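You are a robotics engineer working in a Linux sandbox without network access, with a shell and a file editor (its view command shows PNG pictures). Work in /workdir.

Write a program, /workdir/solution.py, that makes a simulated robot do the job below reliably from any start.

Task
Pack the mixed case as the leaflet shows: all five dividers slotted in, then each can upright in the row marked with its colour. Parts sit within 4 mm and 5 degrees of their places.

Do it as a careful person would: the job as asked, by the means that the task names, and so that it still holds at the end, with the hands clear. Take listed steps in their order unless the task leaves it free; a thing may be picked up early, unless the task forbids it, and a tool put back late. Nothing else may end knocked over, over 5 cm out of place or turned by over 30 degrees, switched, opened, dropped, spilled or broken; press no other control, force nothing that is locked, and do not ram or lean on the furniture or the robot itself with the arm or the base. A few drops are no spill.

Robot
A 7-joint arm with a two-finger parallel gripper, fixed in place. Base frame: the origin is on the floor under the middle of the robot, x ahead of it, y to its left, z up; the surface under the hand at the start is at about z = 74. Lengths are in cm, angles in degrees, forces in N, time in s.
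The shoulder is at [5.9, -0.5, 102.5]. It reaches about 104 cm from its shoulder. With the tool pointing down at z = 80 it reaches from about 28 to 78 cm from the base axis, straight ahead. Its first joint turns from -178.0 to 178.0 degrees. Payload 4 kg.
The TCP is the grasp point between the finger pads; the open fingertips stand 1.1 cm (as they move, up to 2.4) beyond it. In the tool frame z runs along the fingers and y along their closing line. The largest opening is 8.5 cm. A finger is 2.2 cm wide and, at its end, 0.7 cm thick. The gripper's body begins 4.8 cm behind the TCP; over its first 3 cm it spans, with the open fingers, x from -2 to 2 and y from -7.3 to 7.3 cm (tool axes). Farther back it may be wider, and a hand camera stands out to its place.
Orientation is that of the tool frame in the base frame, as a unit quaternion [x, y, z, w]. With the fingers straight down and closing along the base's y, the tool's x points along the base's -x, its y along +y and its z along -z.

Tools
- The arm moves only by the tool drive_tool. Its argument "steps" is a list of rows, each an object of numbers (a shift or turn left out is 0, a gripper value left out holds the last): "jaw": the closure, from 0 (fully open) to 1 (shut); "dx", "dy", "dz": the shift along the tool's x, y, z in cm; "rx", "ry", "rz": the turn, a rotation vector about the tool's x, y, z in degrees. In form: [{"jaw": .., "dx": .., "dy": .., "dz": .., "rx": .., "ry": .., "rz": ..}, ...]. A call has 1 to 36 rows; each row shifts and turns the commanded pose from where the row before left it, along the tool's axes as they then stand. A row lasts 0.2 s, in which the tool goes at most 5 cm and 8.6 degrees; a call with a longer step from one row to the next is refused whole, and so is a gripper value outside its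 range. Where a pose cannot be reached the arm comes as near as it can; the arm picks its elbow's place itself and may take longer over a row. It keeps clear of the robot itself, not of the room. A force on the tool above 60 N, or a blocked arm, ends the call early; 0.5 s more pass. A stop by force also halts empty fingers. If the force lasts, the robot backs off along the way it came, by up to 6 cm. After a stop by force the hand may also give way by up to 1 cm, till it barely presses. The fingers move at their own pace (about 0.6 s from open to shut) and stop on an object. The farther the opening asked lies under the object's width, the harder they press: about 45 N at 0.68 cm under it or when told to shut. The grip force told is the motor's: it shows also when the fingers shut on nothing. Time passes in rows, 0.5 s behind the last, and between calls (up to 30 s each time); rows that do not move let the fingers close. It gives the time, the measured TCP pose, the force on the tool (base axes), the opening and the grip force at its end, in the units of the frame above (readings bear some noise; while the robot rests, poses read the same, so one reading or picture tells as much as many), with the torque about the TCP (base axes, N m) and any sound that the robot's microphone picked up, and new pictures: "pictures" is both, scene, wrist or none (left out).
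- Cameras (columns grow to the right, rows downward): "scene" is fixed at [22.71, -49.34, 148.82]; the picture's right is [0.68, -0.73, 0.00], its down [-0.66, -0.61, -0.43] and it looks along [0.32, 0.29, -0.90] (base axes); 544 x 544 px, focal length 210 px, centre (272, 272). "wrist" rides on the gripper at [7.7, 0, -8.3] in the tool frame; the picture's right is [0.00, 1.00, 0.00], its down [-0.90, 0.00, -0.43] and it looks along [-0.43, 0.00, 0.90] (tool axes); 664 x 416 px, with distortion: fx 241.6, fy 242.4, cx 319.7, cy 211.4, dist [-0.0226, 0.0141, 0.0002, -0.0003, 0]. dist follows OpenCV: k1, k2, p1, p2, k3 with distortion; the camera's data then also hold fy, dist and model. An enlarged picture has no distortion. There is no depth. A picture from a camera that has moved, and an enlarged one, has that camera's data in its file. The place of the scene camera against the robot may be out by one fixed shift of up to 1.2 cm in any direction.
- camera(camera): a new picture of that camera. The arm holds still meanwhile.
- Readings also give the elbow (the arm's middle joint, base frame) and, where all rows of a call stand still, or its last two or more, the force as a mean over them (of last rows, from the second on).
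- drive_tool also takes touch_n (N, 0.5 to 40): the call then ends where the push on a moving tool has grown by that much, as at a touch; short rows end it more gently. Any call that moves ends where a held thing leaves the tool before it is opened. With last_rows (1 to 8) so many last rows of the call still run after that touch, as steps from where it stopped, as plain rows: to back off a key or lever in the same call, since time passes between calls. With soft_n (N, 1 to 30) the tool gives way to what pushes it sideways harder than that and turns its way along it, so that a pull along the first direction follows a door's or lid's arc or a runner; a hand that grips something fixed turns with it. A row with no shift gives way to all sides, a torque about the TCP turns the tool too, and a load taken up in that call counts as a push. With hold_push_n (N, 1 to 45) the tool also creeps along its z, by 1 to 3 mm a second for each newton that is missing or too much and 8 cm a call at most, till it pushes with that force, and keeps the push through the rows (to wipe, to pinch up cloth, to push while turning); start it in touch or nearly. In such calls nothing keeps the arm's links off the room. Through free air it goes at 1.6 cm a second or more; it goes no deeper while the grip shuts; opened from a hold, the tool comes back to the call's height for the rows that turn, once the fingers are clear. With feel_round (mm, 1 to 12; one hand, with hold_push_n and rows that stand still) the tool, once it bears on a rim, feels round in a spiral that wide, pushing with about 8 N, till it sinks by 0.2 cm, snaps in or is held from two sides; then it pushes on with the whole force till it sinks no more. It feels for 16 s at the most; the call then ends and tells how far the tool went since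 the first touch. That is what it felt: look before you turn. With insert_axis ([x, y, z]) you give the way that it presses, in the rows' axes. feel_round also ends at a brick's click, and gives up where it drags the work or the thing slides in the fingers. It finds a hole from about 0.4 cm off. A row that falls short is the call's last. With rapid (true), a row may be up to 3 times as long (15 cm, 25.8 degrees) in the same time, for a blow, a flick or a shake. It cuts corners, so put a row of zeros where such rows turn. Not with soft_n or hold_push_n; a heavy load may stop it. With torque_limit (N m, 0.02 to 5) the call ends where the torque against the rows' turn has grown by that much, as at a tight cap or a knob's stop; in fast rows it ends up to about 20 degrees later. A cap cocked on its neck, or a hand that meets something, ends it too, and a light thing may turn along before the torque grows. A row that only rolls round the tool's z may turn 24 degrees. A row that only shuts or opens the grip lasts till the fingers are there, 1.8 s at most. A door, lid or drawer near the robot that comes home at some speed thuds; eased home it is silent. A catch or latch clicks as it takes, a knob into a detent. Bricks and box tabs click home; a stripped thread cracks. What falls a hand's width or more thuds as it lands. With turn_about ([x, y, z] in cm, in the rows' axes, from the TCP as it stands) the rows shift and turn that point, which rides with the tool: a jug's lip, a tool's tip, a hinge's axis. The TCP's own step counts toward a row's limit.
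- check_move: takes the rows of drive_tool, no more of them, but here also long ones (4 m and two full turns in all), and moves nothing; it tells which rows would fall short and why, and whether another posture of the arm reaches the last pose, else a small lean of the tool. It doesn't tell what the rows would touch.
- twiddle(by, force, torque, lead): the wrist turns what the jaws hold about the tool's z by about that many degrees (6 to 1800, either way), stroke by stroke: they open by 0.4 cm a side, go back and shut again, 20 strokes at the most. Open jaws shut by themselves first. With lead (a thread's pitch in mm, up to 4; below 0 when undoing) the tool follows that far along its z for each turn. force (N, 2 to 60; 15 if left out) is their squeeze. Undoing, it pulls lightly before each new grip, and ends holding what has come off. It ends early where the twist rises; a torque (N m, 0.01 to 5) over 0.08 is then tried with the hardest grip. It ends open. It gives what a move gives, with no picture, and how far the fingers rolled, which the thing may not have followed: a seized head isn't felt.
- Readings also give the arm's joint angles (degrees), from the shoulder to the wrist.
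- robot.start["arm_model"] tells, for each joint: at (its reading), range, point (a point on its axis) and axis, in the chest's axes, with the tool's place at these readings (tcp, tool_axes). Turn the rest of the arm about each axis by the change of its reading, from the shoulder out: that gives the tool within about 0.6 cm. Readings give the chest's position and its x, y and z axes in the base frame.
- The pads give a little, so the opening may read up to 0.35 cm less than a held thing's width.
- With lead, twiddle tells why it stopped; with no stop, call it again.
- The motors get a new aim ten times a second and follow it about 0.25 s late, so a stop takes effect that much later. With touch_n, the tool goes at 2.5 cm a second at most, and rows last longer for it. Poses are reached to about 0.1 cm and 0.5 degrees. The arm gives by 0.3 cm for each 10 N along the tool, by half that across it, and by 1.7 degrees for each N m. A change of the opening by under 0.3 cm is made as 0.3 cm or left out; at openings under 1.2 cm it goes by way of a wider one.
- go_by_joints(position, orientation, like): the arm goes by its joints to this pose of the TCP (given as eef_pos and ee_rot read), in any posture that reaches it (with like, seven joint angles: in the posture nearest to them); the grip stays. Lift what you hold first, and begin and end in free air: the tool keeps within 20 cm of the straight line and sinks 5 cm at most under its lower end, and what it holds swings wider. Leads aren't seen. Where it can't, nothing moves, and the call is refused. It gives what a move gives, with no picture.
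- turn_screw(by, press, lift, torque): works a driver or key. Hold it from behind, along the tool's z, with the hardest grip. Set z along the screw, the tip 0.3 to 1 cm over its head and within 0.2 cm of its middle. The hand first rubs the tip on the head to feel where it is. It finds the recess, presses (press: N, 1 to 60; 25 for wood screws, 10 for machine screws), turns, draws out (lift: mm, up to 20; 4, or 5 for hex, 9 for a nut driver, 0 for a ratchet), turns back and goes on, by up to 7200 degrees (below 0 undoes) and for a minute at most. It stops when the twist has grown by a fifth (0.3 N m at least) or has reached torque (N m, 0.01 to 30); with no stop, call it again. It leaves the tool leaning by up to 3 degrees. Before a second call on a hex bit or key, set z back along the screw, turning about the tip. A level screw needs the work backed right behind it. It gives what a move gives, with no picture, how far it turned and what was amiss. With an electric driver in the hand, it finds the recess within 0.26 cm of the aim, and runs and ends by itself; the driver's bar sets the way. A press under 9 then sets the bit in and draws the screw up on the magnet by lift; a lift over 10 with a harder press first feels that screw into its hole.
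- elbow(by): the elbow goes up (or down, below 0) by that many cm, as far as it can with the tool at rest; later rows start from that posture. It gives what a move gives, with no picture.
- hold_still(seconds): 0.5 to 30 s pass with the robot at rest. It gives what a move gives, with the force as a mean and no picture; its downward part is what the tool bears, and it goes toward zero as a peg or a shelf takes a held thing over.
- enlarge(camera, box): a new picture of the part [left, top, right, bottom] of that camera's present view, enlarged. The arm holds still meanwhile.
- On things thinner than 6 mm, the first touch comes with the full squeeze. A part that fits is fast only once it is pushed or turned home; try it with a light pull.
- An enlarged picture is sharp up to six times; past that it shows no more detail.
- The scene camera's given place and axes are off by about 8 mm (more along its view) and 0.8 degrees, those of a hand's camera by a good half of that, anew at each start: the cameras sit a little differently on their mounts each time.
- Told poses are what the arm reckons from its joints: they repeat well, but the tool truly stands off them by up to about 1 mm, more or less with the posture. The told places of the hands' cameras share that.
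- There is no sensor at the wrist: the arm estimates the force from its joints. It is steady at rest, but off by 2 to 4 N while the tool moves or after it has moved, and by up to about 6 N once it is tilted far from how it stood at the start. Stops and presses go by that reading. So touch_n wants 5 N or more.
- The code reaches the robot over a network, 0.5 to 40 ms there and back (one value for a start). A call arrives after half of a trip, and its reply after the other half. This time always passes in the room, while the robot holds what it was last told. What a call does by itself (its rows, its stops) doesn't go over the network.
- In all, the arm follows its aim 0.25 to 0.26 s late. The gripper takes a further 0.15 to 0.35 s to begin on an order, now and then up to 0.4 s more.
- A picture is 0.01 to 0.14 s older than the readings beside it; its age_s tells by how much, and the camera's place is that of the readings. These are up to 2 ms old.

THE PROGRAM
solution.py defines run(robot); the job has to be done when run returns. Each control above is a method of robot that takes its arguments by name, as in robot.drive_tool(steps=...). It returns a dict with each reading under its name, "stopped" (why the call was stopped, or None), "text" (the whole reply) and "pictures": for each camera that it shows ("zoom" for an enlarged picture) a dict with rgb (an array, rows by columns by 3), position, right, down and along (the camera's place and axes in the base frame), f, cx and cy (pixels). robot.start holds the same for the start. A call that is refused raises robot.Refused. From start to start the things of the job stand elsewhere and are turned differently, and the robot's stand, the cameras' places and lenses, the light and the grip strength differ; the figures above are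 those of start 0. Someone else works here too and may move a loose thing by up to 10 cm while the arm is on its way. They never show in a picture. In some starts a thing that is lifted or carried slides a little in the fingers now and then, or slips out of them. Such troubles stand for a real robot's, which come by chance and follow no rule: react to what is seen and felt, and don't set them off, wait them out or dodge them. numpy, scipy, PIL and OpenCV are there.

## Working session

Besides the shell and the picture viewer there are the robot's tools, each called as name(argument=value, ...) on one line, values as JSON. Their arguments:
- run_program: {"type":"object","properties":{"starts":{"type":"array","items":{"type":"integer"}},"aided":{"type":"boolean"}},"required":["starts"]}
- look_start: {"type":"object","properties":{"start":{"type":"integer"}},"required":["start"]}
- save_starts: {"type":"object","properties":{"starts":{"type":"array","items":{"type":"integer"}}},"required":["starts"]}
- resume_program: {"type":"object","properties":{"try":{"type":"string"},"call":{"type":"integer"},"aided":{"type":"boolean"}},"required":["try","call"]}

Start 0 reads:
t: 0.0
eef_pos: [43.94, 14.85, 107.22]
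ee_rot: [-0.001, 1.0, 0.001, 0.001]
force: [0.0, 0.0, 0.0]
ft_torque: [0.0, 0.0, 0.0]
width: 8.51
gripper_force: 0.0
joint angles: [-15.8, 20.5, -52.9, 85.0, 16.3, 82.4, 142.7]
elbow: [19.51, -4.68, 142.12]
chest position: [0.01, -0.01, 102.48]
chest axes: [[1.0, -0.0002, 0.0], [0.0002, 1.0, 0.0], [0.0, 0.0, 1.0]]
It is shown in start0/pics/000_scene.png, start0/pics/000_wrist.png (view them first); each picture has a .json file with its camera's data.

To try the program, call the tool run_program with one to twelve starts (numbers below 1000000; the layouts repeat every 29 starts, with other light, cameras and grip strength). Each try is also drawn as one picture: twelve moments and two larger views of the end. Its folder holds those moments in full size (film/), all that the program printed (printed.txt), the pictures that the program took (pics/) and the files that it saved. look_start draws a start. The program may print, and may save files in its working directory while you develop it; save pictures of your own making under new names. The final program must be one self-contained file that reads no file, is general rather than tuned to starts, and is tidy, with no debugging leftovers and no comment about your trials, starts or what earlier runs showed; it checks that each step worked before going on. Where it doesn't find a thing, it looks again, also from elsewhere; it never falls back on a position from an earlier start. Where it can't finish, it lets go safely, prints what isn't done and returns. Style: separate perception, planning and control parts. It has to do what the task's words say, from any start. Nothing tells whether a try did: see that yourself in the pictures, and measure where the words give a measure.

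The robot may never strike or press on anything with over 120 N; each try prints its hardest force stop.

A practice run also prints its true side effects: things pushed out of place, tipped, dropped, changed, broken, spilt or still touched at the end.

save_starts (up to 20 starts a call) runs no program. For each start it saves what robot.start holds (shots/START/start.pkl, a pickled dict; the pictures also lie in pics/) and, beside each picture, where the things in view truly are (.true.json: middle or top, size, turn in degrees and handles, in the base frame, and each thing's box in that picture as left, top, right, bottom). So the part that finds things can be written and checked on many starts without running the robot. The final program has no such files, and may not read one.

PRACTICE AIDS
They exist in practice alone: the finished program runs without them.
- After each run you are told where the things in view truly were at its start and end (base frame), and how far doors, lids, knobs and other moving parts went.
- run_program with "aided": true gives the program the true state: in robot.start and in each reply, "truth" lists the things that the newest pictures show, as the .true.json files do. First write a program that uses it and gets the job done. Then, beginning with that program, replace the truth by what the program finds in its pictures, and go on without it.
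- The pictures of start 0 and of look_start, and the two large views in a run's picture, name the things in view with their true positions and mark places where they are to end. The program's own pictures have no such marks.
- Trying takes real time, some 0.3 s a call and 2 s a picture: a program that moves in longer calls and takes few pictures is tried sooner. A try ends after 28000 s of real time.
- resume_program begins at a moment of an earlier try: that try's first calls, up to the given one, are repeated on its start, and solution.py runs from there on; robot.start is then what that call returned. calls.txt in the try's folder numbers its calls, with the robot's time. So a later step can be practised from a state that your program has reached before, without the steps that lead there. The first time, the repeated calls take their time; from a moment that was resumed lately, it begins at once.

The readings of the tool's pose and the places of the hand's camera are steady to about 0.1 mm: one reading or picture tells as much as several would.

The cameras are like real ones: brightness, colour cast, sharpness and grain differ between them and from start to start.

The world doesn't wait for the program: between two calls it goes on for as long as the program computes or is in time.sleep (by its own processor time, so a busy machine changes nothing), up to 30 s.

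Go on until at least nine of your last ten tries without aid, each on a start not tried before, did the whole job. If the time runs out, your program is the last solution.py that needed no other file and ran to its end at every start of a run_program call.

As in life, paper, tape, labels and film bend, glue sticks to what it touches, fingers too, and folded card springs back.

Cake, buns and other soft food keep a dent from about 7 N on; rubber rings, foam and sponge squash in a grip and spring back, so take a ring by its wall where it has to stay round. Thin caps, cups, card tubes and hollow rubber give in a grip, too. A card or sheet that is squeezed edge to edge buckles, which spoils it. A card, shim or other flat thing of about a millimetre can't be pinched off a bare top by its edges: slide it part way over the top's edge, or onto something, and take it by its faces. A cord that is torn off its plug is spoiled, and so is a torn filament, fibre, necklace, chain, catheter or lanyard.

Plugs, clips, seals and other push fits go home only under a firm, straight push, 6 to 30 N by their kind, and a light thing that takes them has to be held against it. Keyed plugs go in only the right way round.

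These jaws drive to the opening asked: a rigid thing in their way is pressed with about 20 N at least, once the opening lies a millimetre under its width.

```bash
cd /workdir; ls -laR . | head -50; cat start0/pics/*.json; nproc; free -g; python3 -V
```

```text
.:
total 16
drwxr-xr-x  4 agent agent 4096 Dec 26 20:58 .
drwxr-xr-x 22 root  root  4096 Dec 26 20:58 ..
drwxr-xr-x  2 agent agent 4096 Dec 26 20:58 pics
drwxr-xr-x  3 agent agent 4096 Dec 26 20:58 start0

./pics:
total 8
drwxr-xr-x 2 agent agent 4096 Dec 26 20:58 .
drwxr-xr-x 4 agent agent 4096 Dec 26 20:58 ..

./start0:
total 12
drwxr-xr-x 3 agent agent 4096 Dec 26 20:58 .
drwxr-xr-x 4 agent agent 4096 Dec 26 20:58 ..
drwxr-xr-x 2 agent agent 4096 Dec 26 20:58 pics

./start0/pics:
total 900
drwxr-xr-x 2 agent agent   4096 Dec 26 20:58 .
drwxr-xr-x 3 agent agent   4096 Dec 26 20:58 ..
-rw-r--r-- 1 agent agent    196 Jan  1  1970 000_scene.json
-rw-r--r-- 1 agent agent 480826 Jan  1  1970 000_scene.png
-rw-r--r-- 1 agent agent    269 Jan  1  1970 000_wrist.json
-rw-r--r-- 1 agent agent 421781 Jan  1  1970 000_wrist.png
{"position": [22.71, -49.34, 148.82], "right": [0.6801, -0.7331, 0.0], "down": [-0.6608, -0.613, -0.4331], "along": [0.3175, 0.2945, -0.9013], "f": 209.7, "cx": 272.0, "cy": 272.0, "age_s": 0.036}{"position": [36.27, 14.76, 115.57], "right": [-0.0024, 1.0, 0.001], "down": [0.9019, 0.0017, 0.4319], "along": [0.4319, 0.002, -0.9019], "f": 241.6, "cx": 319.7, "cy": 211.4, "fy": 242.4, "dist": [-0.0226, 0.0141, 0.0002, -0.0003, 0], "model": "radial", "age_s": 0.03}2
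               total        used        free      shared  buff/cache   available
Mem:               3           0           3           0           0           3
Swap:              0           0           0
Python 3.13.15
```

View /workdir/start0/pics/000_scene.png

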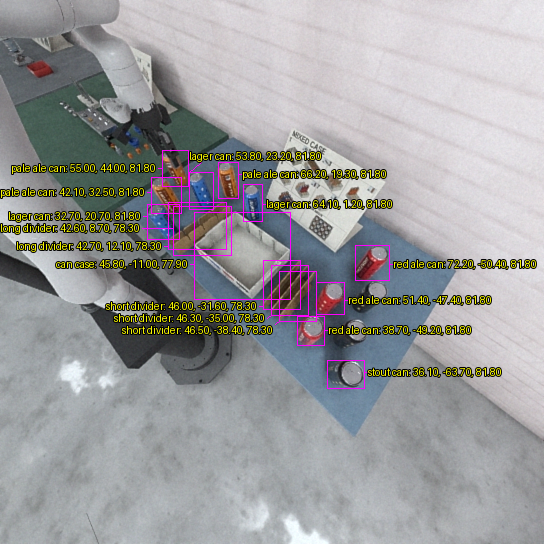

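View /workdir/start0/pics/000_wrist.png

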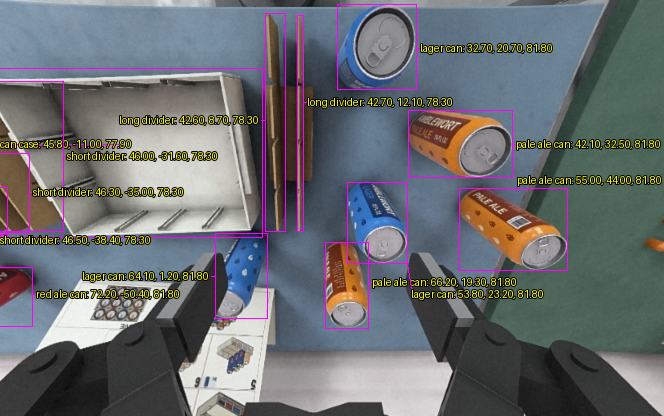

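save_starts(starts=[0,1,2,3,4,5,6,7,8,9,10,11,12,13,14,15,16,17,18,19])

```text
shots/0: start.pkl, pics/000_scene.true.json, pics/000_wrist.true.json
shots/1: start.pkl, pics/000_scene.true.json, pics/000_wrist.true.json
shots/2: start.pkl, pics/000_scene.true.json, pics/000_wrist.true.json
shots/3: start.pkl, pics/000_scene.true.json, pics/000_wrist.true.json
shots/4: start.pkl, pics/000_scene.true.json, pics/000_wrist.true.json
shots/5: start.pkl, pics/000_scene.true.json, pics/000_wrist.true.json
shots/6: start.pkl, pics/000_scene.true.json, pics/000_wrist.true.json
shots/7: start.pkl, pics/000_scene.true.json, pics/000_wrist.true.json
shots/8: start.pkl, pics/000_scene.true.json, pics/000_wrist.true.json
shots/9: start.pkl, pics/000_scene.true.json, pics/000_wrist.true.json
shots/10: start.pkl, pics/000_scene.true.json, pics/000_wrist.true.json
shots/11: start.pkl, pics/000_scene.true.json, pics/000_wrist.true.json
shots/12: start.pkl, pics/000_scene.true.json, pics/000_wrist.true.json
shots/13: start.pkl, pics/000_scene.true.json, pics/000_wrist.true.json
shots/14: start.pkl, pics/000_scene.true.json, pics/000_wrist.true.json
shots/15: start.pkl, pics/000_scene.true.json, pics/000_wrist.true.json
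shots/16: start.pkl, pics/000_scene.true.json, pics/000_wrist.true.json
shots/17: start.pkl, pics/000_scene.true.json, pics/000_wrist.true.json
shots/18: start.pkl, pics/000_scene.true.json, pics/000_wrist.true.json
shots/19: start.pkl, pics/000_scene.true.json, pics/000_wrist.true.json
```

look_start(start=1)

```text
t: 0.0
eef_pos: [44.47, 11.56, 109.98]
ee_rot: [0.0, 1.0, 0.0, -0.001]
force: [0.0, 0.0, 0.0]
ft_torque: [0.0, 0.0, 0.0]
width: 8.53
gripper_force: 0.1
joint angles: [-28.5, 25.3, -70.4, 81.2, 23.6, 89.9, 139.9]
elbow: [20.89, -9.22, 140.8]
chest position: [-0.0, 0.03, 102.48]
chest axes: [[1.0, -0.0002, 0.0], [0.0002, 1.0, 0.0], [0.0, 0.0, 1.0]]
pictures: runs/002_start1/pics/000_scene.png, runs/002_start1/pics/000_wrist.png
```

```bash
cd /workdir; ls -R shots/0; cat shots/0/pics/000_scene.true.json; echo; cat shots/0/pics/000_wrist.true.json; python3 -c "
import pickle
d=pickle.load(open('shots/0/start.pkl','rb'))
for k,v in d.items():
    if k=='pictures':
        for c,p in v.items(): print(c,{a:(b if a!='rgb' else b.shape) for a,b in p.items()})
    else: print(k,v)
"
```

```text
shots/0:
pics
start.pkl

shots/0/pics:
000_scene.json
000_scene.png
000_scene.true.json
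000_wrist.json
000_wrist.png
000_wrist.true.json
{"time_s": 0.0, "things": [{"name": "can case", "centre": [45.8, -11.0, 77.9], "size": [31.2, 22.0, 7.8], "yaw": -88.0, "tilt": 0, "foot_top_z": [74.0, 81.8], "box": [194, 212, 290, 299]}, {"name": "long divider", "centre": [42.7, 12.1, 78.3], "size": [28.3, 0.3, 7.0], "yaw": -2.0, "tilt": 0, "foot_top_z": [74.8, 81.8], "box": [168, 202, 226, 249]}, {"name": "long divider", "centre": [42.6, 8.7, 78.3], "size": [28.3, 0.3, 7.0], "yaw": -2.0, "tilt": 0, "foot_top_z": [74.8, 81.8], "box": [173, 206, 231, 255]}, {"name": "short divider", "centre": [46.0, -31.6, 78.3], "size": [21.1, 0.3, 7.0], "yaw": 4.0, "tilt": 0, "foot_top_z": [74.8, 81.8], "box": [263, 260, 300, 309]}, {"name": "short divider", "centre": [46.3, -35.0, 78.3], "size": [21.1, 0.3, 7.0], "yaw": 4.0, "tilt": 0, "foot_top_z": [74.8, 81.8], "box": [271, 265, 308, 315]}, {"name": "short divider", "centre": [46.5, -38.4, 78.3], "size": [21.1, 0.3, 7.0], "yaw": 4.0, "tilt": 0, "foot_top_z": [74.8, 81.8], "box": [279, 271, 316, 321]}, {"name": "pale ale can", "centre": [42.1, 32.5, 81.8], "size": [6.6, 6.6, 15.7], "yaw": -33.0, "tilt": 0, "foot_top_z": [74.0, 89.7], "box": [151, 177, 181, 213]}, {"name": "pale ale can", "centre": [66.2, 19.3, 81.8], "size": [6.6, 6.6, 15.7], "yaw": 133.0, "tilt": 0, "foot_top_z": [74.0, 89.7], "box": [218, 162, 238, 198]}, {"name": "pale ale can", "centre": [55.0, 44.0, 81.8], "size": [6.6, 6.6, 15.7], "yaw": 104.0, "tilt": 0, "foot_top_z": [74.0, 89.7], "box": [162, 150, 188, 186]}, {"name": "lager can", "centre": [32.7, 20.7, 81.8], "size": [6.6, 6.6, 15.7], "yaw": -129.0, "tilt": 0, "foot_top_z": [74.0, 89.7], "box": [147, 204, 179, 239]}, {"name": "lager can", "centre": [53.8, 23.2, 81.8], "size": [6.6, 6.6, 15.7], "yaw": -99.0,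 "tilt": 0, "foot_top_z": [74.0, 89.7], "box": [189, 172, 213, 209]}, {"name": "lager can", "centre": [64.1, 1.2, 81.8], "size": [6.6, 6.6, 15.7], "yaw": -39.0, "tilt": 0, "foot_top_z": [74.0, 89.7], "box": [243, 184, 262, 221]}, {"name": "red ale can", "centre": [38.7, -49.2, 81.8], "size": [6.6, 6.6, 15.7], "yaw": -92.0, "tilt": 0, "foot_top_z": [74.0, 89.7], "box": [297, 316, 324, 345]}, {"name": "red ale can", "centre": [51.4, -47.4, 81.8], "size": [6.6, 6.6, 15.7], "yaw": 177.0, "tilt": 0, "foot_top_z": [74.0, 89.7], "box": [316, 282, 344, 314]}, {"name": "red ale can", "centre": [72.2, -50.4, 81.8], "size": [6.6, 6.6, 15.7], "yaw": -111.0, "tilt": 0, "foot_top_z": [74.0, 89.7], "box": [355, 245, 389, 280]}, {"name": "stout can", "centre": [36.1, -63.7, 81.8], "size": [6.6, 6.6, 15.7], "yaw": -2.0, "tilt": 0, "foot_top_z": [74.0, 89.7], "box": [327, 360, 364, 388]}]}
{"time_s": 0.0, "things": [{"name": "can case", "centre": [45.8, -11.0, 77.9], "size": [31.2, 22.0, 7.8], "yaw": -88.0, "tilt": 0, "foot_top_z": [74.0, 81.8], "box": [-25, 68, 262, 237]}, {"name": "long divider", "centre": [42.7, 12.1, 78.3], "size": [28.3, 0.3, 7.0], "yaw": -2.0, "tilt": 0, "foot_top_z": [74.8, 81.8], "box": [297, 15, 303, 231]}, {"name": "long divider", "centre": [42.6, 8.7, 78.3], "size": [28.3, 0.3, 7.0], "yaw": -2.0, "tilt": 0, "foot_top_z": [74.8, 81.8], "box": [265, 13, 285, 231]}, {"name": "short divider", "centre": [46.0, -31.6, 78.3], "size": [21.1, 0.3, 7.0], "yaw": 4.0, "tilt": 0, "foot_top_z": [74.8, 81.8], "box": [-31, 81, 63, 231]}, {"name": "short divider", "centre": [46.3, -35.0, 78.3], "size": [21.1, 0.3, 7.0], "yaw": 4.0, "tilt": 0, "foot_top_z": [74.8, 81.8], "box": [-28, 153, 29, 232]}, {"name": "short divider", "centre": [46.5, -38.4, 78.3], "size": [21.1, 0.3, 7.0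], "yaw": 4.0, "tilt": 0, "foot_top_z": [74.8, 81.8], "box": [-27, 187, 7, 234]}, {"name": "pale ale can", "centre": [42.1, 32.5, 81.8], "size": [6.6, 6.6, 15.7], "yaw": -33.0, "tilt": 0, "foot_top_z": [74.0, 89.7], "box": [408, 110, 512, 177]}, {"name": "pale ale can", "centre": [66.2, 19.3, 81.8], "size": [6.6, 6.6, 15.7], "yaw": 133.0, "tilt": 0, "foot_top_z": [74.0, 89.7], "box": [325, 242, 368, 328]}, {"name": "pale ale can", "centre": [55.0, 44.0, 81.8], "size": [6.6, 6.6, 15.7], "yaw": 104.0, "tilt": 0, "foot_top_z": [74.0, 89.7], "box": [459, 188, 567, 270]}, {"name": "lager can", "centre": [32.7, 20.7, 81.8], "size": [6.6, 6.6, 15.7], "yaw": -129.0, "tilt": 0, "foot_top_z": [74.0, 89.7], "box": [337, 4, 416, 89]}, {"name": "lager can", "centre": [53.8, 23.2, 81.8], "size": [6.6, 6.6, 15.7], "yaw": -99.0, "tilt": 0, "foot_top_z": [74.0, 89.7], "box": [347, 182, 407, 263]}, {"name": "lager can", "centre": [64.1, 1.2, 81.8], "size": [6.6, 6.6, 15.7], "yaw": -39.0, "tilt": 0, "foot_top_z": [74.0, 89.7], "box": [215, 233, 267, 318]}, {"name": "red ale can", "centre": [38.7, -49.2, 81.8], "size": [6.6, 6.6, 15.7], "yaw": -92.0, "tilt": 0, "foot_top_z": [74.0, 89.7]}, {"name": "red ale can", "centre": [51.4, -47.4, 81.8], "size": [6.6, 6.6, 15.7], "yaw": 177.0, "tilt": 0, "foot_top_z": [74.0, 89.7]}, {"name": "red ale can", "centre": [72.2, -50.4, 81.8], "size": [6.6, 6.6, 15.7], "yaw": -111.0, "tilt": 0, "foot_top_z": [74.0, 89.7], "box": [-30, 267, 32, 326]}, {"name": "stout can", "centre": [36.1, -63.7, 81.8], "size": [6.6, 6.6, 15.7], "yaw": -2.0, "tilt": 0, "foot_top_z": [74.0, 89.7]}]}stopped None
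text t: 0.0
eef_pos: [43.94, 14.85, 107.22]
ee_rot: [-0.001, 1.0, 0.001, 0.001]
force: [0.0, 0.0, 0.0]
ft_torque: [0.0, 0.0, 0.0]
width: 8.51
gripper_force: 0.0
joint angles: [-15.8, 20.5, -52.9, 85.0, 16.3, 82.4, 142.7]
elbow: [19.51, -4.68, 142.12]
chest position: [0.01, -0.01, 102.48]
chest axes: [[1.0, -0.0002, 0.0], [0.0002, 1.0, 0.0], [0.0, 0.0, 1.0]]
t 0.0
eef_pos [43.94, 14.85, 107.22]
ee_rot [-0.001, 1.0, 0.001, 0.001]
force [0.0, 0.0, 0.0]
ft_torque [0.0, 0.0, 0.0]
width 8.51
gripper_force 0.0
joint angles [-15.8, 20.5, -52.9, 85.0, 16.3, 82.4, 142.7]
elbow [19.51, -4.68, 142.12]
chest position [0.01, -0.01, 102.48]
chest axes [[1.0, -0.0002, 0.0], [0.0002, 1.0, 0.0], [0.0, 0.0, 1.0]]
scene {'position': array([ 22.71, -49.34, 148.82]), 'right': array([ 0.6801, -0.7331,  0.    ]), 'down': array([-0.6608, -0.613 , -0.4331]), 'along': array([ 0.3175,  0.2945, -0.9013]), 'f': 209.7, 'cx': 272.0, 'cy': 272.0, 'age_s': 0.036, 'rgb': (544, 544, 3)}
wrist {'position': array([ 36.27,  14.76, 115.57]), 'right': array([-0.0024,  1.    ,  0.001 ]), 'down': array([0.9019, 0.0017, 0.4319]), 'along': array([ 0.4319,  0.002 , -0.9019]), 'f': 241.6, 'cx': 319.7, 'cy': 211.4, 'fy': 242.4, 'dist': array([-0.0226,  0.0141,  0.0002, -0.0003,  0.    ]), 'model': 'radial', 'age_s': 0.03, 'rgb': (416, 664, 3)}
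arm_model {'at': [-15.84, 20.51, -52.9, 85.04, 16.34, 82.43, 142.68], 'range': [[-175.0, 175.0], [-126.0, 126.0], [-175.0, 175.0], [2.0, 145.0], [-175.0, 175.0], [-117.0, 117.0], [-175.0, 175.0]], 'point': [[6.0, 0.0, -12.84], [5.85, -0.52, 0.0], [12.77, -3.14, 19.7], [19.51, -4.66, 39.59], [35.57, 8.4, 37.06], [43.9, 14.79, 35.69], [43.92, 14.84, 18.95]], 'axis': [[0.0, 0.0, 1.0], [0.273, 0.962, 0.0], [-0.3371, 0.0957, -0.9366], [-0.5539, 0.7843, 0.2794], [-0.7876, -0.6024, 0.1295], [-0.6074, 0.7944, 0.0006], [-0.0015, -0.0018, 1.0]], 'slides': [False, False, False, False, False, False, False], 'tcp': [43.94, 14.87, 4.74], 'tool_axes': [[-1.0, -0.0014, -0.0015], [-0.0014, 1.0, 0.0018], [0.0015, 0.0018, -1.0]]}
```

View /workdir/runs/002_start1/pics/000_scene.png

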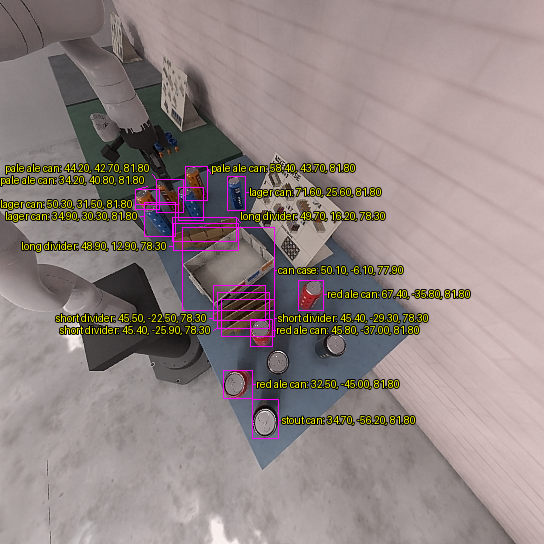

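View /workdir/runs/002_start1/pics/000_wrist.png

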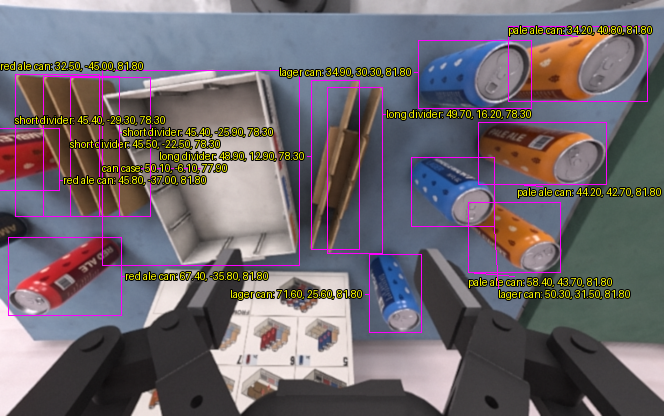

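```bash
cd /workdir; cat > solution.py <<'EOF'
import numpy as np
def run(robot):
    print([m for m in dir(robot) if not m.startswith('_')])
    r = robot.enlarge(camera='scene', box=[260,120,380,260])
    print({k:v for k,v in r.items() if k!='pictures'})
    print({k:(v if k!='rgb' else v.shape) for k,v in r['pictures']['zoom'].items()})
    r = robot.enlarge(camera='scene', box=[160,190,320,330])
    r = robot.enlarge(camera='wrist', box=[0,50,280,260])
    print({k:(v if k!='rgb' else v.shape) for k,v in r['pictures']['zoom'].items()})
    print(robot.start.get('truth'))
EOF
python3 - <<'EOF'
import json,glob,pickle
for s in range(20):
    d=pickle.load(open(f'/workdir/shots/{s}/start.pkl','rb'))
    t=json.load(open(f'/workdir/shots/{s}/pics/000_scene.true.json'))['things']
    print(s,d['eef_pos'],d['joint angles'],d['chest position'],d['pictures']['scene']['position'],d['pictures']['scene']['f'],d['pictures']['wrist']['f'])
    for x in t:
        if 'can' != x['name'][-3:]: print('   ',x['name'],x['centre'],x['size'],x['yaw'],x['foot_top_z'])
    print('   ',[(x['name'][:4],x['centre'][:2]) for x in t if x['name'][-3:]=='can'])
EOF
```

```text
0 [43.94, 14.85, 107.22] [-15.8, 20.5, -52.9, 85.0, 16.3, 82.4, 142.7] [0.01, -0.01, 102.48] [ 22.71 -49.34 148.82] 209.7 241.6
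    can case [45.8, -11.0, 77.9] [31.2, 22.0, 7.8] -88.0 [74.0, 81.8]
    long divider [42.7, 12.1, 78.3] [28.3, 0.3, 7.0] -2.0 [74.8, 81.8]
    long divider [42.6, 8.7, 78.3] [28.3, 0.3, 7.0] -2.0 [74.8, 81.8]
    short divider [46.0, -31.6, 78.3] [21.1, 0.3, 7.0] 4.0 [74.8, 81.8]
    short divider [46.3, -35.0, 78.3] [21.1, 0.3, 7.0] 4.0 [74.8, 81.8]
    short divider [46.5, -38.4, 78.3] [21.1, 0.3, 7.0] 4.0 [74.8, 81.8]
    [('pale', [42.1, 32.5]), ('pale', [66.2, 19.3]), ('pale', [55.0, 44.0]), ('lage', [32.7, 20.7]), ('lage', [53.8, 23.2]), ('lage', [64.1, 1.2]), ('red ', [38.7, -49.2]), ('red ', [51.4, -47.4]), ('red ', [72.2, -50.4]), ('stou', [36.1, -63.7])]
1 [44.47, 11.56, 109.98] [-28.5, 25.3, -70.4, 81.2, 23.6, 89.9, 139.9] [-0.0, 0.03, 102.48] [ 40.58 -49.14 148.85] 190.0 241.6
    can case [50.1, -6.1, 77.9] [31.2, 22.0, 7.8] -172.0 [74.0, 81.8]
    long divider [49.7, 16.2, 78.3] [28.3, 0.3, 7.0] -14.0 [74.8, 81.8]
    long divider [48.9, 12.9, 78.3] [28.3, 0.3, 7.0] -14.0 [74.8, 81.8]
    short divider [45.5, -22.5, 78.3] [21.1, 0.3, 7.0] -1.0 [74.8, 81.8]
    short divider [45.4, -25.9, 78.3] [21.1, 0.3, 7.0] -1.0 [74.8, 81.8]
    short divider [45.4, -29.3, 78.3] [21.1, 0.3, 7.0] -1.0 [74.8, 81.8]
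    [('pale', [34.2, 40.8]), ('pale', [44.2, 42.7]), ('pale', [58.4, 43.7]), ('lage', [34.9, 30.3]), ('lage', [50.3, 31.5]), ('lage', [71.6, 25.6]), ('red ', [32.5, -45.0]), ('red ', [45.8, -37.0]), ('red ', [67.4, -35.8]), ('stou', [34.7, -56.2])]
2 [53.45, -9.69, 102.02] [14.1, 28.5, 42.1, 79.8, -19.0, 78.9, -151.8] [-0.0, 0.01, 102.48] [ 40.83 -64.1  148.9 ] 207.7 241.6
    can case [47.4, -12.0, 77.9] [31.2, 22.0, 7.8] -91.0 [74.0, 81.8]
    long divider [57.0, 13.1, 78.3] [28.3, 0.3, 7.0] 5.0 [74.8, 81.8]
    long divider [57.3, 9.7, 78.3] [28.3, 0.3, 7.0] 5.0 [74.8, 81.8]
    short divider [45.2, -33.1, 78.3] [21.1, 0.3, 7.0] -1.0 [74.8, 81.8]
    short divider [45.1, -36.5, 78.3] [21.1, 0.3, 7.0] -1.0 [74.8, 81.8]
    short divider [45.1, -39.9, 78.3] [21.1, 0.3, 7.0] -1.0 [74.8, 81.8]
    [('pale', [50.9, 35.6]), ('pale', [38.0, 35.6]), ('pale', [69.8, 24.2]), ('lage', [38.8, 23.6]), ('lage', [58.8, 21.3]), ('lage', [65.5, -12.3]), ('red ', [39.0, -49.0]), ('red ', [49.1, -47.4]), ('red ', [70.0, -24.2]), ('stou', [38.6, -62.8])]
3 [34.56, -30.37, 110.07] [-37.7, 14.1, 12.2, 80.2, -2.9, 86.0, -130.2] [-0.02, -0.01, 102.48] [ 22.55  48.78 149.04] 231.6 241.6
    can case [42.2, -7.2, 77.9] [31.2, 22.0, 7.8] 4.0 [74.0, 81.8]
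    long divider [49.8, 14.6, 78.3] [28.3, 0.3, 7.0] 0.0 [74.8, 81.8]
    long divider [49.8, 11.2, 78.3] [28.3, 0.3, 7.0] 0.0 [74.8, 81.8]
    short divider [42.0, -27.6, 78.3] [21.1, 0.3, 7.0] 1.0 [74.8, 81.8]
    short divider [42.0, -31.0, 78.3] [21.1, 0.3, 7.0] 1.0 [74.8, 81.8]
    short divider [42.1, -34.4, 78.3] [21.1, 0.3, 7.0] 1.0 [74.8, 81.8]
    [('pale', [26.9, 42.9]), ('pale', [44.1, 42.9]), ('pale', [57.7, 35.3]), ('lage', [28.4, 33.0]), ('lage', [45.8, 29.0]), ('lage', [57.4, 24.0]), ('red ', [27.7, -43.8]), ('red ', [42.0, -44.3]), ('red ', [60.0, -32.2]), ('stou', [32.9, -54.3])]
4 [43.37, -11.02, 109.5] [12.1, 11.3, 36.1, 86.6, -6.7, 84.3, -155.8] [-0.0, -0.0, 102.48] [ 40.66  49.33 132.86] 182.3 241.6
    can case [44.0, 2.6, 77.9] [31.2, 22.0, 7.8] -95.0 [74.0, 81.8]
    long divider [44.5, 29.8, 78.3] [28.3, 0.3, 7.0] 5.0 [74.8, 81.8]
    long divider [44.8, 26.5, 78.3] [28.3, 0.3, 7.0] 5.0 [74.8, 81.8]
    short divider [45.5, -17.4, 78.3] [21.1, 0.3, 7.0] 0.0 [74.8, 81.8]
    short divider [45.5, -20.8, 78.3] [21.1, 0.3, 7.0] 0.0 [74.8, 81.8]
    short divider [45.5, -24.2, 78.3] [21.1, 0.3, 7.0] 0.0 [74.8, 81.8]
    [('pale', [34.1, 51.9]), ('pale', [46.3, 49.5]), ('pale', [76.1, 41.8]), ('lage', [30.6, 37.2]), ('lage', [44.8, 39.3]), ('lage', [65.2, 29.9]), ('red ', [33.7, -31.9]), ('red ', [63.9, -10.3]), ('red ', [66.9, -26.0]), ('stou', [34.2, -43.2])]
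5 [45.08, 24.12, 105.62] [16.8, 22.6, -22.5, 78.2, 8.5, 80.9, 140.9] [0.0, 0.01, 102.46] [ 40.21 -49.07 148.81] 182.9 241.6
    can case [57.2, 2.7, 77.9] [31.2, 22.0, 7.8] -176.0 [74.0, 81.8]
    long divider [54.7, 22.0, 78.3] [28.3, 0.3, 7.0] -1.0 [74.8, 81.8]
    long divider [54.6, 18.6, 78.3] [28.3, 0.3, 7.0] -1.0 [74.8, 81.8]
    short divider [53.2, -15.3, 78.3] [21.1, 0.3, 7.0] 1.0 [74.8, 81.8]
    short divider [53.2, -18.7, 78.3] [21.1, 0.3, 7.0] 1.0 [74.8, 81.8]
    short divider [53.3, -22.1, 78.3] [21.1, 0.3, 7.0] 1.0 [74.8, 81.8]
    [('pale', [39.5, 46.1]), ('pale', [51.5, 40.7]), ('pale', [65.8, 42.2]), ('lage', [39.5, 31.7]), ('lage', [50.6, 30.4]), ('lage', [64.9, 30.7]), ('red ', [35.5, -35.0]), ('red ', [45.1, -36.3]), ('red ', [70.0, -18.4]), ('stou', [37.6, -45.3])]
6 [48.42, -17.93, 102.28] [3.4, 24.7, 40.4, 84.4, -16.1, 76.8, -142.0] [0.01, 0.0, 102.48] [ 39.78  49.04 148.83] 213.7 241.6
    can case [41.8, -2.3, 77.9] [31.2, 22.0, 7.8] -92.0 [74.0, 81.8]
    long divider [46.2, 20.9, 78.3] [28.3, 0.3, 7.0] 1.0 [74.8, 81.8]
    long divider [46.3, 17.5, 78.3] [28.3, 0.3, 7.0] 1.0 [74.8, 81.8]
    short divider [49.8, -25.0, 78.3] [21.1, 0.3, 7.0] -2.0 [74.8, 81.8]
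    short divider [49.7, -28.4, 78.3] [21.1, 0.3, 7.0] -2.0 [74.8, 81.8]
    short divider [49.6, -31.8, 78.3] [21.1, 0.3, 7.0] -2.0 [74.8, 81.8]
    [('pale', [35.2, 52.3]), ('pale', [36.6, 40.5]), ('pale', [58.9, 41.3]), ('lage', [38.2, 29.5]), ('lage', [54.1, 31.2]), ('lage', [62.4, 4.3]), ('red ', [37.3, -43.1]), ('red ', [60.1, -47.4]), ('red ', [68.1, -29.9]), ('stou', [37.4, -57.0])]
7 [25.6, -40.92, 103.14] [-64.4, 20.6, 0.2, 83.7, -0.1, 75.5, -115.5] [-0.0, 0.01, 102.48] [ 40.43 -49.25 148.77] 211.9 241.6
    can case [40.3, -3.1, 77.9] [31.2, 22.0, 7.8] -88.0 [74.0, 81.8]
    long divider [44.7, 22.2, 78.3] [28.3, 0.3, 7.0] -11.0 [74.8, 81.8]
    long divider [44.0, 18.9, 78.3] [28.3, 0.3, 7.0] -11.0 [74.8, 81.8]
    short divider [45.5, -22.4, 78.3] [21.1, 0.3, 7.0] 0.0 [74.8, 81.8]
    short divider [45.5, -25.8, 78.3] [21.1, 0.3, 7.0] 0.0 [74.8, 81.8]
    short divider [45.5, -29.2, 78.3] [21.1, 0.3, 7.0] 0.0 [74.8, 81.8]
    [('pale', [34.9, 46.2]), ('pale', [45.7, 40.0]), ('pale', [58.1, 46.4]), ('lage', [33.4, 34.6]), ('lage', [67.6, 28.8]), ('lage', [60.2, 2.5]), ('red ', [31.3, -38.0]), ('red ', [48.5, -37.5]), ('red ', [75.8, -39.0]), ('stou', [31.8, -56.6])]
8 [47.78, -25.86, 100.0] [-15.1, 27.9, 26.9, 80.6, -12.6, 74.4, -137.4] [0.01, 0.01, 102.48] [  6.   -49.23 148.99] 238.1 241.6
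    can case [48.4, -2.1, 77.9] [31.2, 22.0, 7.8] -83.0 [74.0, 81.8]
    long divider [50.5, 21.9, 78.3] [28.3, 0.3, 7.0] 0.0 [74.8, 81.8]
    long divider [50.5, 18.5, 78.3] [28.3, 0.3, 7.0] 0.0 [74.8, 81.8]
    short divider [51.0, -23.8, 78.3] [21.1, 0.3, 7.0] -11.0 [74.8, 81.8]
    short divider [50.4, -27.1, 78.3] [21.1, 0.3, 7.0] -11.0 [74.8, 81.8]
    short divider [49.8, -30.4, 78.3] [21.1, 0.3, 7.0] -11.0 [74.8, 81.8]
    [('pale', [39.7, 40.2]), ('pale', [50.0, 40.5]), ('pale', [62.0, 36.4]), ('lage', [50.4, 53.5]), ('lage', [41.3, 29.6]), ('lage', [67.7, 5.0]), ('red ', [39.7, -39.7]), ('red ', [51.5, -42.1]), ('red ', [66.2, -35.4]), ('stou', [38.6, -59.1])]
9 [45.61, 5.65, 107.29] [-35.1, 22.9, -63.2, 85.9, 20.4, 83.7, 151.5] [0.0, 0.03, 102.49] [  6.22 -49.23 133.17] 210.4 241.6
    can case [50.6, -7.0, 77.9] [31.2, 22.0, 7.8] -94.0 [74.0, 81.8]
    long divider [46.8, 16.6, 78.3] [28.3, 0.3, 7.0] 1.0 [74.8, 81.8]
    long divider [46.9, 13.2, 78.3] [28.3, 0.3, 7.0] 1.0 [74.8, 81.8]
    short divider [49.7, -29.5, 78.3] [21.1, 0.3, 7.0] -15.0 [74.8, 81.8]
    short divider [48.8, -32.8, 78.3] [21.1, 0.3, 7.0] -15.0 [74.8, 81.8]
    short divider [47.9, -36.1, 78.3] [21.1, 0.3, 7.0] -15.0 [74.8, 81.8]
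    [('pale', [40.5, 47.1]), ('pale', [61.7, 39.7]), ('pale', [49.6, 36.5]), ('lage', [40.1, 27.1]), ('lage', [52.7, 25.1]), ('lage', [71.6, 19.4]), ('red ', [37.9, -47.1]), ('red ', [69.0, -27.5]), ('red ', [73.1, -44.7]), ('stou', [34.7, -59.2])]
10 [49.95, 6.22, 102.59] [-31.2, 33.8, -66.5, 84.8, 31.1, 81.7, 143.8] [0.01, -0.02, 102.47] [ 40.21 -49.07 148.86] 212.1 241.6
    can case [41.0, -2.3, 77.9] [31.2, 22.0, 7.8] -89.0 [74.0, 81.8]
    long divider [48.5, 20.7, 78.3] [28.3, 0.3, 7.0] -2.0 [74.8, 81.8]
    long divider [48.3, 17.3, 78.3] [28.3, 0.3, 7.0] -2.0 [74.8, 81.8]
    short divider [42.1, -22.2, 78.3] [21.1, 0.3, 7.0] -4.0 [74.8, 81.8]
    short divider [41.9, -25.6, 78.3] [21.1, 0.3, 7.0] -4.0 [74.8, 81.8]
    short divider [41.6, -29.0, 78.3] [21.1, 0.3, 7.0] -4.0 [74.8, 81.8]
    [('pale', [29.6, 46.9]), ('pale', [47.0, 41.4]), ('pale', [70.8, 38.7]), ('lage', [28.6, 31.3]), ('lage', [39.7, 29.3]), ('lage', [60.7, 29.1]), ('red ', [29.5, -37.0]), ('red ', [41.1, -37.6]), ('red ', [58.9, -26.6]), ('stou', [30.1, -52.4])]
11 [45.92, -2.7, 108.24] [123.6, -42.9, 79.1, 87.5, 42.7, 99.2, 140.0] [-0.0, -0.0, 102.46] [ 40.77  63.73 149.21] 246.6 241.6
    can case [54.8, 0.0, 77.9] [31.2, 22.0, 7.8] 0.0 [74.0, 81.8]
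    long divider [57.4, 18.6, 78.3] [28.3, 0.3, 7.0] -1.0 [74.8, 81.8]
    long divider [57.3, 15.2, 78.3] [28.3, 0.3, 7.0] -1.0 [74.8, 81.8]
    short divider [51.6, -23.2, 78.3] [21.1, 0.3, 7.0] -25.0 [74.8, 81.8]
    short divider [50.2, -26.3, 78.3] [21.1, 0.3, 7.0] -25.0 [74.8, 81.8]
    short divider [48.8, -29.4, 78.3] [21.1, 0.3, 7.0] -25.0 [74.8, 81.8]
    [('pale', [43.7, 44.7]), ('pale', [54.9, 41.9]), ('pale', [68.1, 44.0]), ('lage', [39.7, 34.6]), ('lage', [50.6, 30.6]), ('lage', [68.7, 29.0]), ('red ', [41.2, -40.9]), ('red ', [59.0, -43.1]), ('red ', [68.4, -22.4]), ('stou', [38.7, -52.1])]
12 [45.81, 4.09, 104.39] [-37.7, 24.4, -63.7, 90.3, 22.2, 79.1, 151.9] [0.0, 0.0, 102.49] [  5.89  48.91 149.09] 225.5 241.6
    can case [46.0, -1.1, 77.9] [31.2, 22.0, 7.8] 92.0 [74.0, 81.8]
    long divider [50.5, 21.9, 78.3] [28.3, 0.3, 7.0] 0.0 [74.8, 81.8]
    long divider [50.5, 18.5, 78.3] [28.3, 0.3, 7.0] 0.0 [74.8, 81.8]
    short divider [52.2, -22.6, 78.3] [21.1, 0.3, 7.0] 2.0 [74.8, 81.8]
    short divider [52.4, -26.0, 78.3] [21.1, 0.3, 7.0] 2.0 [74.8, 81.8]
    short divider [52.5, -29.4, 78.3] [21.1, 0.3, 7.0] 2.0 [74.8, 81.8]
    [('pale', [48.8, 51.8]), ('pale', [42.0, 42.3]), ('pale', [61.4, 42.2]), ('lage', [39.2, 31.9]), ('lage', [51.8, 29.8]), ('lage', [67.6, 27.5]), ('red ', [44.9, -37.3]), ('red ', [72.7, -33.7]), ('red ', [68.9, -9.5]), ('stou', [38.3, -51.2])]
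13 [37.06, -27.16, 109.6] [-31.8, 13.5, 12.6, 81.9, -2.9, 84.8, -135.8] [0.02, -0.01, 102.48] [ 40.3   48.8  148.97] 222.6 241.6
    can case [52.9, -11.2, 77.9] [31.2, 22.0, 7.8] -179.0 [74.0, 81.8]
    long divider [53.5, 11.7, 78.3] [28.3, 0.3, 7.0] -5.0 [74.8, 81.8]
    long divider [53.2, 8.4, 78.3] [28.3, 0.3, 7.0] -5.0 [74.8, 81.8]
    short divider [52.4, -32.5, 78.3] [21.1, 0.3, 7.0] -2.0 [74.8, 81.8]
    short divider [52.3, -35.9, 78.3] [21.1, 0.3, 7.0] -2.0 [74.8, 81.8]
    short divider [52.1, -39.3, 78.3] [21.1, 0.3, 7.0] -2.0 [74.8, 81.8]
    [('pale', [38.8, 42.3]), ('pale', [75.9, 22.1]), ('pale', [59.5, 38.0]), ('lage', [39.1, 19.2]), ('lage', [48.2, 22.6]), ('lage', [62.4, 21.6]), ('red ', [41.4, -48.2]), ('red ', [69.6, -30.4]), ('red ', [33.8, -35.9]), ('stou', [42.0, -59.4])]
14 [16.68, -42.85, 102.97] [-76.2, 19.2, 0.0, 86.1, 0.0, 74.7, -103.8] [-0.01, -0.01, 102.47] [ 39.5  -49.53 148.75] 182.3 241.6
    can case [39.6, -16.5, 77.9] [31.2, 22.0, 7.8] -97.0 [74.0, 81.8]
    long divider [45.4, 8.1, 78.3] [28.3, 0.3, 7.0] -3.0 [74.8, 81.8]
    long divider [45.2, 4.7, 78.3] [28.3, 0.3, 7.0] -3.0 [74.8, 81.8]
    short divider [41.6, -37.0, 78.3] [21.1, 0.3, 7.0] 2.0 [74.8, 81.8]
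    short divider [41.7, -40.4, 78.3] [21.1, 0.3, 7.0] 2.0 [74.8, 81.8]
    short divider [41.8, -43.8, 78.3] [21.1, 0.3, 7.0] 2.0 [74.8, 81.8]
    [('pale', [28.9, 31.5]), ('pale', [39.5, 27.2]), ('pale', [59.2, 16.9]), ('lage', [28.8, 15.3]), ('lage', [40.0, 16.0]), ('lage', [58.6, -12.1]), ('red ', [29.2, -52.6]), ('red ', [44.1, -54.6]), ('red ', [59.1, -23.8]), ('stou', [28.3, -75.6])]
15 [21.53, -43.56, 103.69] [-70.1, 21.7, 0.6, 81.0, -0.3, 77.3, -109.2] [-0.0, -0.0, 102.48] [ 39.78 -49.59 148.69] 185.0 241.6
    can case [49.1, -12.4, 77.9] [31.2, 22.0, 7.8] -178.0 [74.0, 81.8]
    long divider [42.7, 7.7, 78.3] [28.3, 0.3, 7.0] 3.0 [74.8, 81.8]
    long divider [42.9, 4.3, 78.3] [28.3, 0.3, 7.0] 3.0 [74.8, 81.8]
    short divider [45.9, -30.9, 78.3] [21.1, 0.3, 7.0] -6.0 [74.8, 81.8]
    short divider [45.6, -34.3, 78.3] [21.1, 0.3, 7.0] -6.0 [74.8, 81.8]
    short divider [45.2, -37.7, 78.3] [21.1, 0.3, 7.0] -6.0 [74.8, 81.8]
    [('pale', [38.7, 34.4]), ('pale', [53.2, 31.5]), ('pale', [61.5, 20.4]), ('lage', [34.5, 19.9]), ('lage', [48.6, 19.7]), ('lage', [65.1, 6.3]), ('red ', [30.1, -46.8]), ('red ', [42.1, -50.4]), ('red ', [64.5, -41.2]), ('stou', [42.8, -69.4])]
16 [22.73, -39.03, 105.36] [-66.8, 16.2, 0.3, 85.9, -0.1, 77.9, -112.9] [-0.0, 0.01, 102.48] [ 39.88 -64.13 148.77] 205.0 241.6
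    can case [35.0, -12.1, 77.9] [31.2, 22.0, 7.8] -87.0 [74.0, 81.8]
    long divider [38.4, 11.7, 78.3] [28.3, 0.3, 7.0] 0.0 [74.8, 81.8]
    long divider [38.4, 8.3, 78.3] [28.3, 0.3, 7.0] 0.0 [74.8, 81.8]
    short divider [44.9, -33.0, 78.3] [21.1, 0.3, 7.0] 2.0 [74.8, 81.8]
    short divider [45.0, -36.4, 78.3] [21.1, 0.3, 7.0] 2.0 [74.8, 81.8]
    short divider [45.1, -39.8, 78.3] [21.1, 0.3, 7.0] 2.0 [74.8, 81.8]
    [('pale', [40.0, 41.1]), ('pale', [39.2, 29.4]), ('pale', [57.1, 31.1]), ('lage', [29.8, 19.8]), ('lage', [58.2, -7.6]), ('lage', [52.9, 19.5]), ('red ', [27.9, -48.3]), ('red ', [28.5, -66.6]), ('red ', [54.4, -69.6]), ('stou', [39.4, -49.3])]
17 [54.27, 2.28, 99.85] [-27.5, 35.3, -52.8, 80.5, 28.1, 77.9, 154.1] [-0.0, -0.01, 102.48] [ 40.25 -63.96 148.92] 212.3 241.6
    can case [41.1, -6.7, 77.9] [31.2, 22.0, 7.8] -94.0 [74.0, 81.8]
    long divider [40.5, 16.9, 78.3] [28.3, 0.3, 7.0] 0.0 [74.8, 81.8]
    long divider [40.5, 13.5, 78.3] [28.3, 0.3, 7.0] 0.0 [74.8, 81.8]
    short divider [37.9, -28.5, 78.3] [21.1, 0.3, 7.0] 2.0 [74.8, 81.8]
    short divider [38.0, -31.9, 78.3] [21.1, 0.3, 7.0] 2.0 [74.8, 81.8]
    short divider [38.1, -35.3, 78.3] [21.1, 0.3, 7.0] 2.0 [74.8, 81.8]
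    [('pale', [26.3, 48.9]), ('pale', [42.9, 37.0]), ('pale', [55.6, 47.0]), ('lage', [28.9, 32.7]), ('lage', [45.7, 24.7]), ('lage', [58.2, 26.6]), ('red ', [33.3, -45.6]), ('red ', [58.4, -44.3]), ('red ', [47.6, -44.4]), ('stou', [40.0, -60.0])]
18 [45.17, -30.1, 99.77] [-25.3, 27.8, 19.9, 80.1, -9.6, 73.8, -134.1] [0.01, 0.01, 102.48] [ 22.9   63.62 149.37] 249.6 241.6
    can case [49.5, -2.0, 77.9] [31.2, 22.0, 7.8] -90.0 [74.0, 81.8]
    long divider [51.9, 20.9, 78.3] [28.3, 0.3, 7.0] 0.0 [74.8, 81.8]
    long divider [51.9, 17.5, 78.3] [28.3, 0.3, 7.0] 0.0 [74.8, 81.8]
    short divider [48.0, -22.2, 78.3] [21.1, 0.3, 7.0] -3.0 [74.8, 81.8]
    short divider [47.8, -25.6, 78.3] [21.1, 0.3, 7.0] -3.0 [74.8, 81.8]
    short divider [47.7, -29.0, 78.3] [21.1, 0.3, 7.0] -3.0 [74.8, 81.8]
    [('pale', [39.0, 38.7]), ('pale', [65.6, 39.1]), ('pale', [66.2, 27.5]), ('lage', [49.5, 44.7]), ('lage', [53.4, 31.4]), ('lage', [69.9, -0.6]), ('red ', [40.1, -38.3]), ('red ', [55.7, -41.3]), ('red ', [65.9, -10.7]), ('stou', [43.4, -50.9])]
19 [50.52, -19.99, 104.21] [-1.9, 27.3, 37.0, 75.9, -16.2, 82.0, -142.0] [0.01, 0.0, 102.48] [ 22.75 -49.23 148.92] 275.5 241.6
    can case [39.9, -6.2, 77.9] [31.2, 22.0, 7.8] -92.0 [74.0, 81.8]
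    long divider [40.5, 16.9, 78.3] [28.3, 0.3, 7.0] 0.0 [74.8, 81.8]
    long divider [40.5, 13.5, 78.3] [28.3, 0.3, 7.0] 0.0 [74.8, 81.8]
    short divider [43.7, -27.0, 78.3] [21.1, 0.3, 7.0] 3.0 [74.8, 81.8]
    short divider [43.8, -30.4, 78.3] [21.1, 0.3, 7.0] 3.0 [74.8, 81.8]
    short divider [44.0, -33.8, 78.3] [21.1, 0.3, 7.0] 3.0 [74.8, 81.8]
    [('pale', [29.5, 44.6]), ('pale', [40.2, 39.6]), ('pale', [54.5, 39.9]), ('lage', [28.3, 27.3]), ('lage', [45.6, 23.5]), ('lage', [60.2, 27.1]), ('red ', [30.7, -41.0]), ('red ', [59.1, -52.2]), ('red ', [59.9, -41.8]), ('stou', [36.9, -53.0])]
```

run_program(starts=[0], aided=true)

```text
start 0: the program ran to its end; ended at 0 s after 3 calls; force stops 0; side effects: none; picture: runs/003_start0/film.png
truly, at the start (base frame, cm): can case middle [45.8, -11.0, 77.9], turned -88.0 degrees; long divider middle [42.7, 12.1, 78.3], turned -2.0 degrees; long divider middle [42.6, 8.7, 78.3], turned -2.0 degrees; short divider middle [46.0, -31.6, 78.3], turned 4.0 degrees; short divider middle [46.3, -35.0, 78.3], turned 4.0 degrees; short divider middle [46.5, -38.4, 78.3], turned 4.0 degrees; pale ale can middle [42.1, 32.5, 81.8], turned -33.0 degrees; pale ale can middle [66.2, 19.3, 81.8], turned 133.0 degrees; pale ale can middle [55.0, 44.0, 81.8], turned 104.0 degrees; lager can middle [32.7, 20.7, 81.8], turned -129.0 degrees; lager can middle [53.8, 23.2, 81.8], turned -99.0 degrees; lager can middle [64.1, 1.2, 81.8], turned -39.0 degrees; red ale can middle [38.7, -49.2, 81.8], turned -92.0 degrees; red ale can middle [51.4, -47.4, 81.8], turned 177.0 degrees; red ale can middle [72.2, -50.4, 81.8], turned -111.0 degrees; stout can middle [36.1, -63.7, 81.8], turned -2.0 degrees
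truly, at the end (base frame, cm): can case middle [45.8, -11.0, 77.9], turned -88.0 degrees; long divider middle [42.7, 12.1, 78.3], turned -2.0 degrees; long divider middle [42.6, 8.7, 78.3], turned -2.0 degrees; short divider middle [46.0, -31.6, 78.3], turned 4.0 degrees; short divider middle [46.3, -35.0, 78.3], turned 4.0 degrees; short divider middle [46.5, -38.4, 78.3], turned 4.0 degrees; pale ale can middle [42.1, 32.5, 81.8], turned -33.0 degrees; pale ale can middle [66.2, 19.3, 81.8], turned 133.0 degrees; pale ale can middle [55.0, 44.0, 81.8], turned 104.0 degrees; lager can middle [32.7, 20.7, 81.8], turned -129.0 degrees; lager can middle [53.8, 23.2, 81.8], turned -99.0 degrees; lager can middle [64.1, 1.2, 81.8], turned -39.0 degrees; red ale can middle [38.7, -49.2, 81.8], turned -92.0 degrees; red ale can middle [51.4, -47.4, 81.8], turned 177.0 degrees; red ale can middle [72.2, -50.4, 81.8], turned -111.0 degrees; stout can middle [36.1, -63.7, 81.8], turned -2.0 degrees
.3175,  0.2945, -0.9013]), 'f': 815.0, 'cx': 85.5, 'cy': 590.6, 'age_s': 0.042, 'rgb': (544, 544, 3)}
{'position': array([ 36.27,  14.78, 115.58]), 'right': array([-0.003 ,  1.    ,  0.0016]), 'down': array([0.9017, 0.002 , 0.4322]), 'along': array([ 0.4322,  0.0027, -0.9017]), 'f': 475.1, 'cx': 673.5, 'cy': 318.9, 'age_s': 0.029, 'rgb': (415, 664, 3)}
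[{'name': 'can case', 'centre': [45.8, -11.0, 77.9], 'size': [31.2, 22.0, 7.8], 'yaw': -88.0, 'tilt': 0, 'foot_top_z': [74.0, 81.8]}, {'name': 'long divider', 'centre': [42.7, 12.1, 78.3], 'size': [28.3, 0.3, 7.0], 'yaw': -2.0, 'tilt': 0, 'foot_top_z': [74.8, 81.8]}, {'name': 'long divider', 'centre': [42.6, 8.7, 78.3], 'size': [28.3, 0.3, 7.0], 'yaw': -2.0, 'tilt': 0, 'foot_top_z': [74.8, 81.8]}, {'name': 'short divider', 'centre': [46.0, -31.6, 78.3], 'size': [21.1, 0.3, 7.0], 'yaw': 4.0, 'tilt': 0, 'foot_top_z': [74.8, 81.8]}, {'name': 'short divider', 'centre': [46.3, -35.0, 78.3], 'size': [21.1, 0.3, 7.0], 'yaw': 4.0, 'tilt': 0, 'foot_top_z': [74.8, 81.8]}, {'name': 'short divider', 'centre': [46.5, -38.4, 78.3], 'size': [21.1, 0.3, 7.0], 'yaw': 4.0, 'tilt': 0, 'foot_top_z': [74.8, 81.8]}, {'name': 'pale ale can', 'centre': [42.1, 32.5, 81.8], 'size': [6.6, 6.6, 15.7], 'yaw': -33.0, 'tilt': 0, 'foot_top_z': [74.0, 89.7]}, {'name': 'pale ale can', 'centre': [66.2, 19.3, 81.8], 'size': [6.6, 6.6, 15.7], 'yaw': 133.0, 'tilt': 0, 'foot_top_z': [74.0, 89.7]}, {'name': 'pale ale can', 'centre': [55.0, 44.0, 81.8], 'size': [6.6, 6.6, 15.7], 'yaw': 104.0, 'tilt': 0, 'foot_top_z': [74.0, 89.7]}, {'name': 'lager can', 'centre': [32.7, 20.7, 81.8], 'size': [6.6, 6.6, 15.7], 'yaw': -129.0, 'tilt': 0, 'foot_top_z': [74.0, 89.7]}, {'name': 'lager can', 'centre': [53.8, 23.2, 81.8], 'size': [6.6, 6.6, 15.7], 'yaw': -99.0, 'tilt': 0, 'foot_top_z': [74.0, 89.7]}, {'name': 'lager can', 'centre': [64.1, 1.2, 81.8], 'size': [6.6, 6.6, 15.7], 'yaw': -39.0, 'tilt': 0, 'foot_top_z': [74.0, 89.7]}, {'name': 'red ale can', 'centre': [38.7, -49.2, 81.8], 'size': [6.6, 6.6, 15.7], 'yaw': -92.0, 'tilt': 0, 'foot_top_z': [74.0, 89.7]}, {'name': 'red ale can', 'centre': [51.4, -47.4, 81.8], 'size':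 [6.6, 6.6, 15.7], 'yaw': 177.0, 'tilt': 0, 'foot_top_z': [74.0, 89.7]}, {'name': 'red ale can', 'centre': [72.2, -50.4, 81.8], 'size': [6.6, 6.6, 15.7], 'yaw': -111.0, 'tilt': 0, 'foot_top_z': [74.0, 89.7]}, {'name': 'stout can', 'centre': [36.1, -63.7, 81.8], 'size': [6.6, 6.6, 15.7], 'yaw': -2.0, 'tilt': 0, 'foot_top_z': [74.0, 89.7]}]
```

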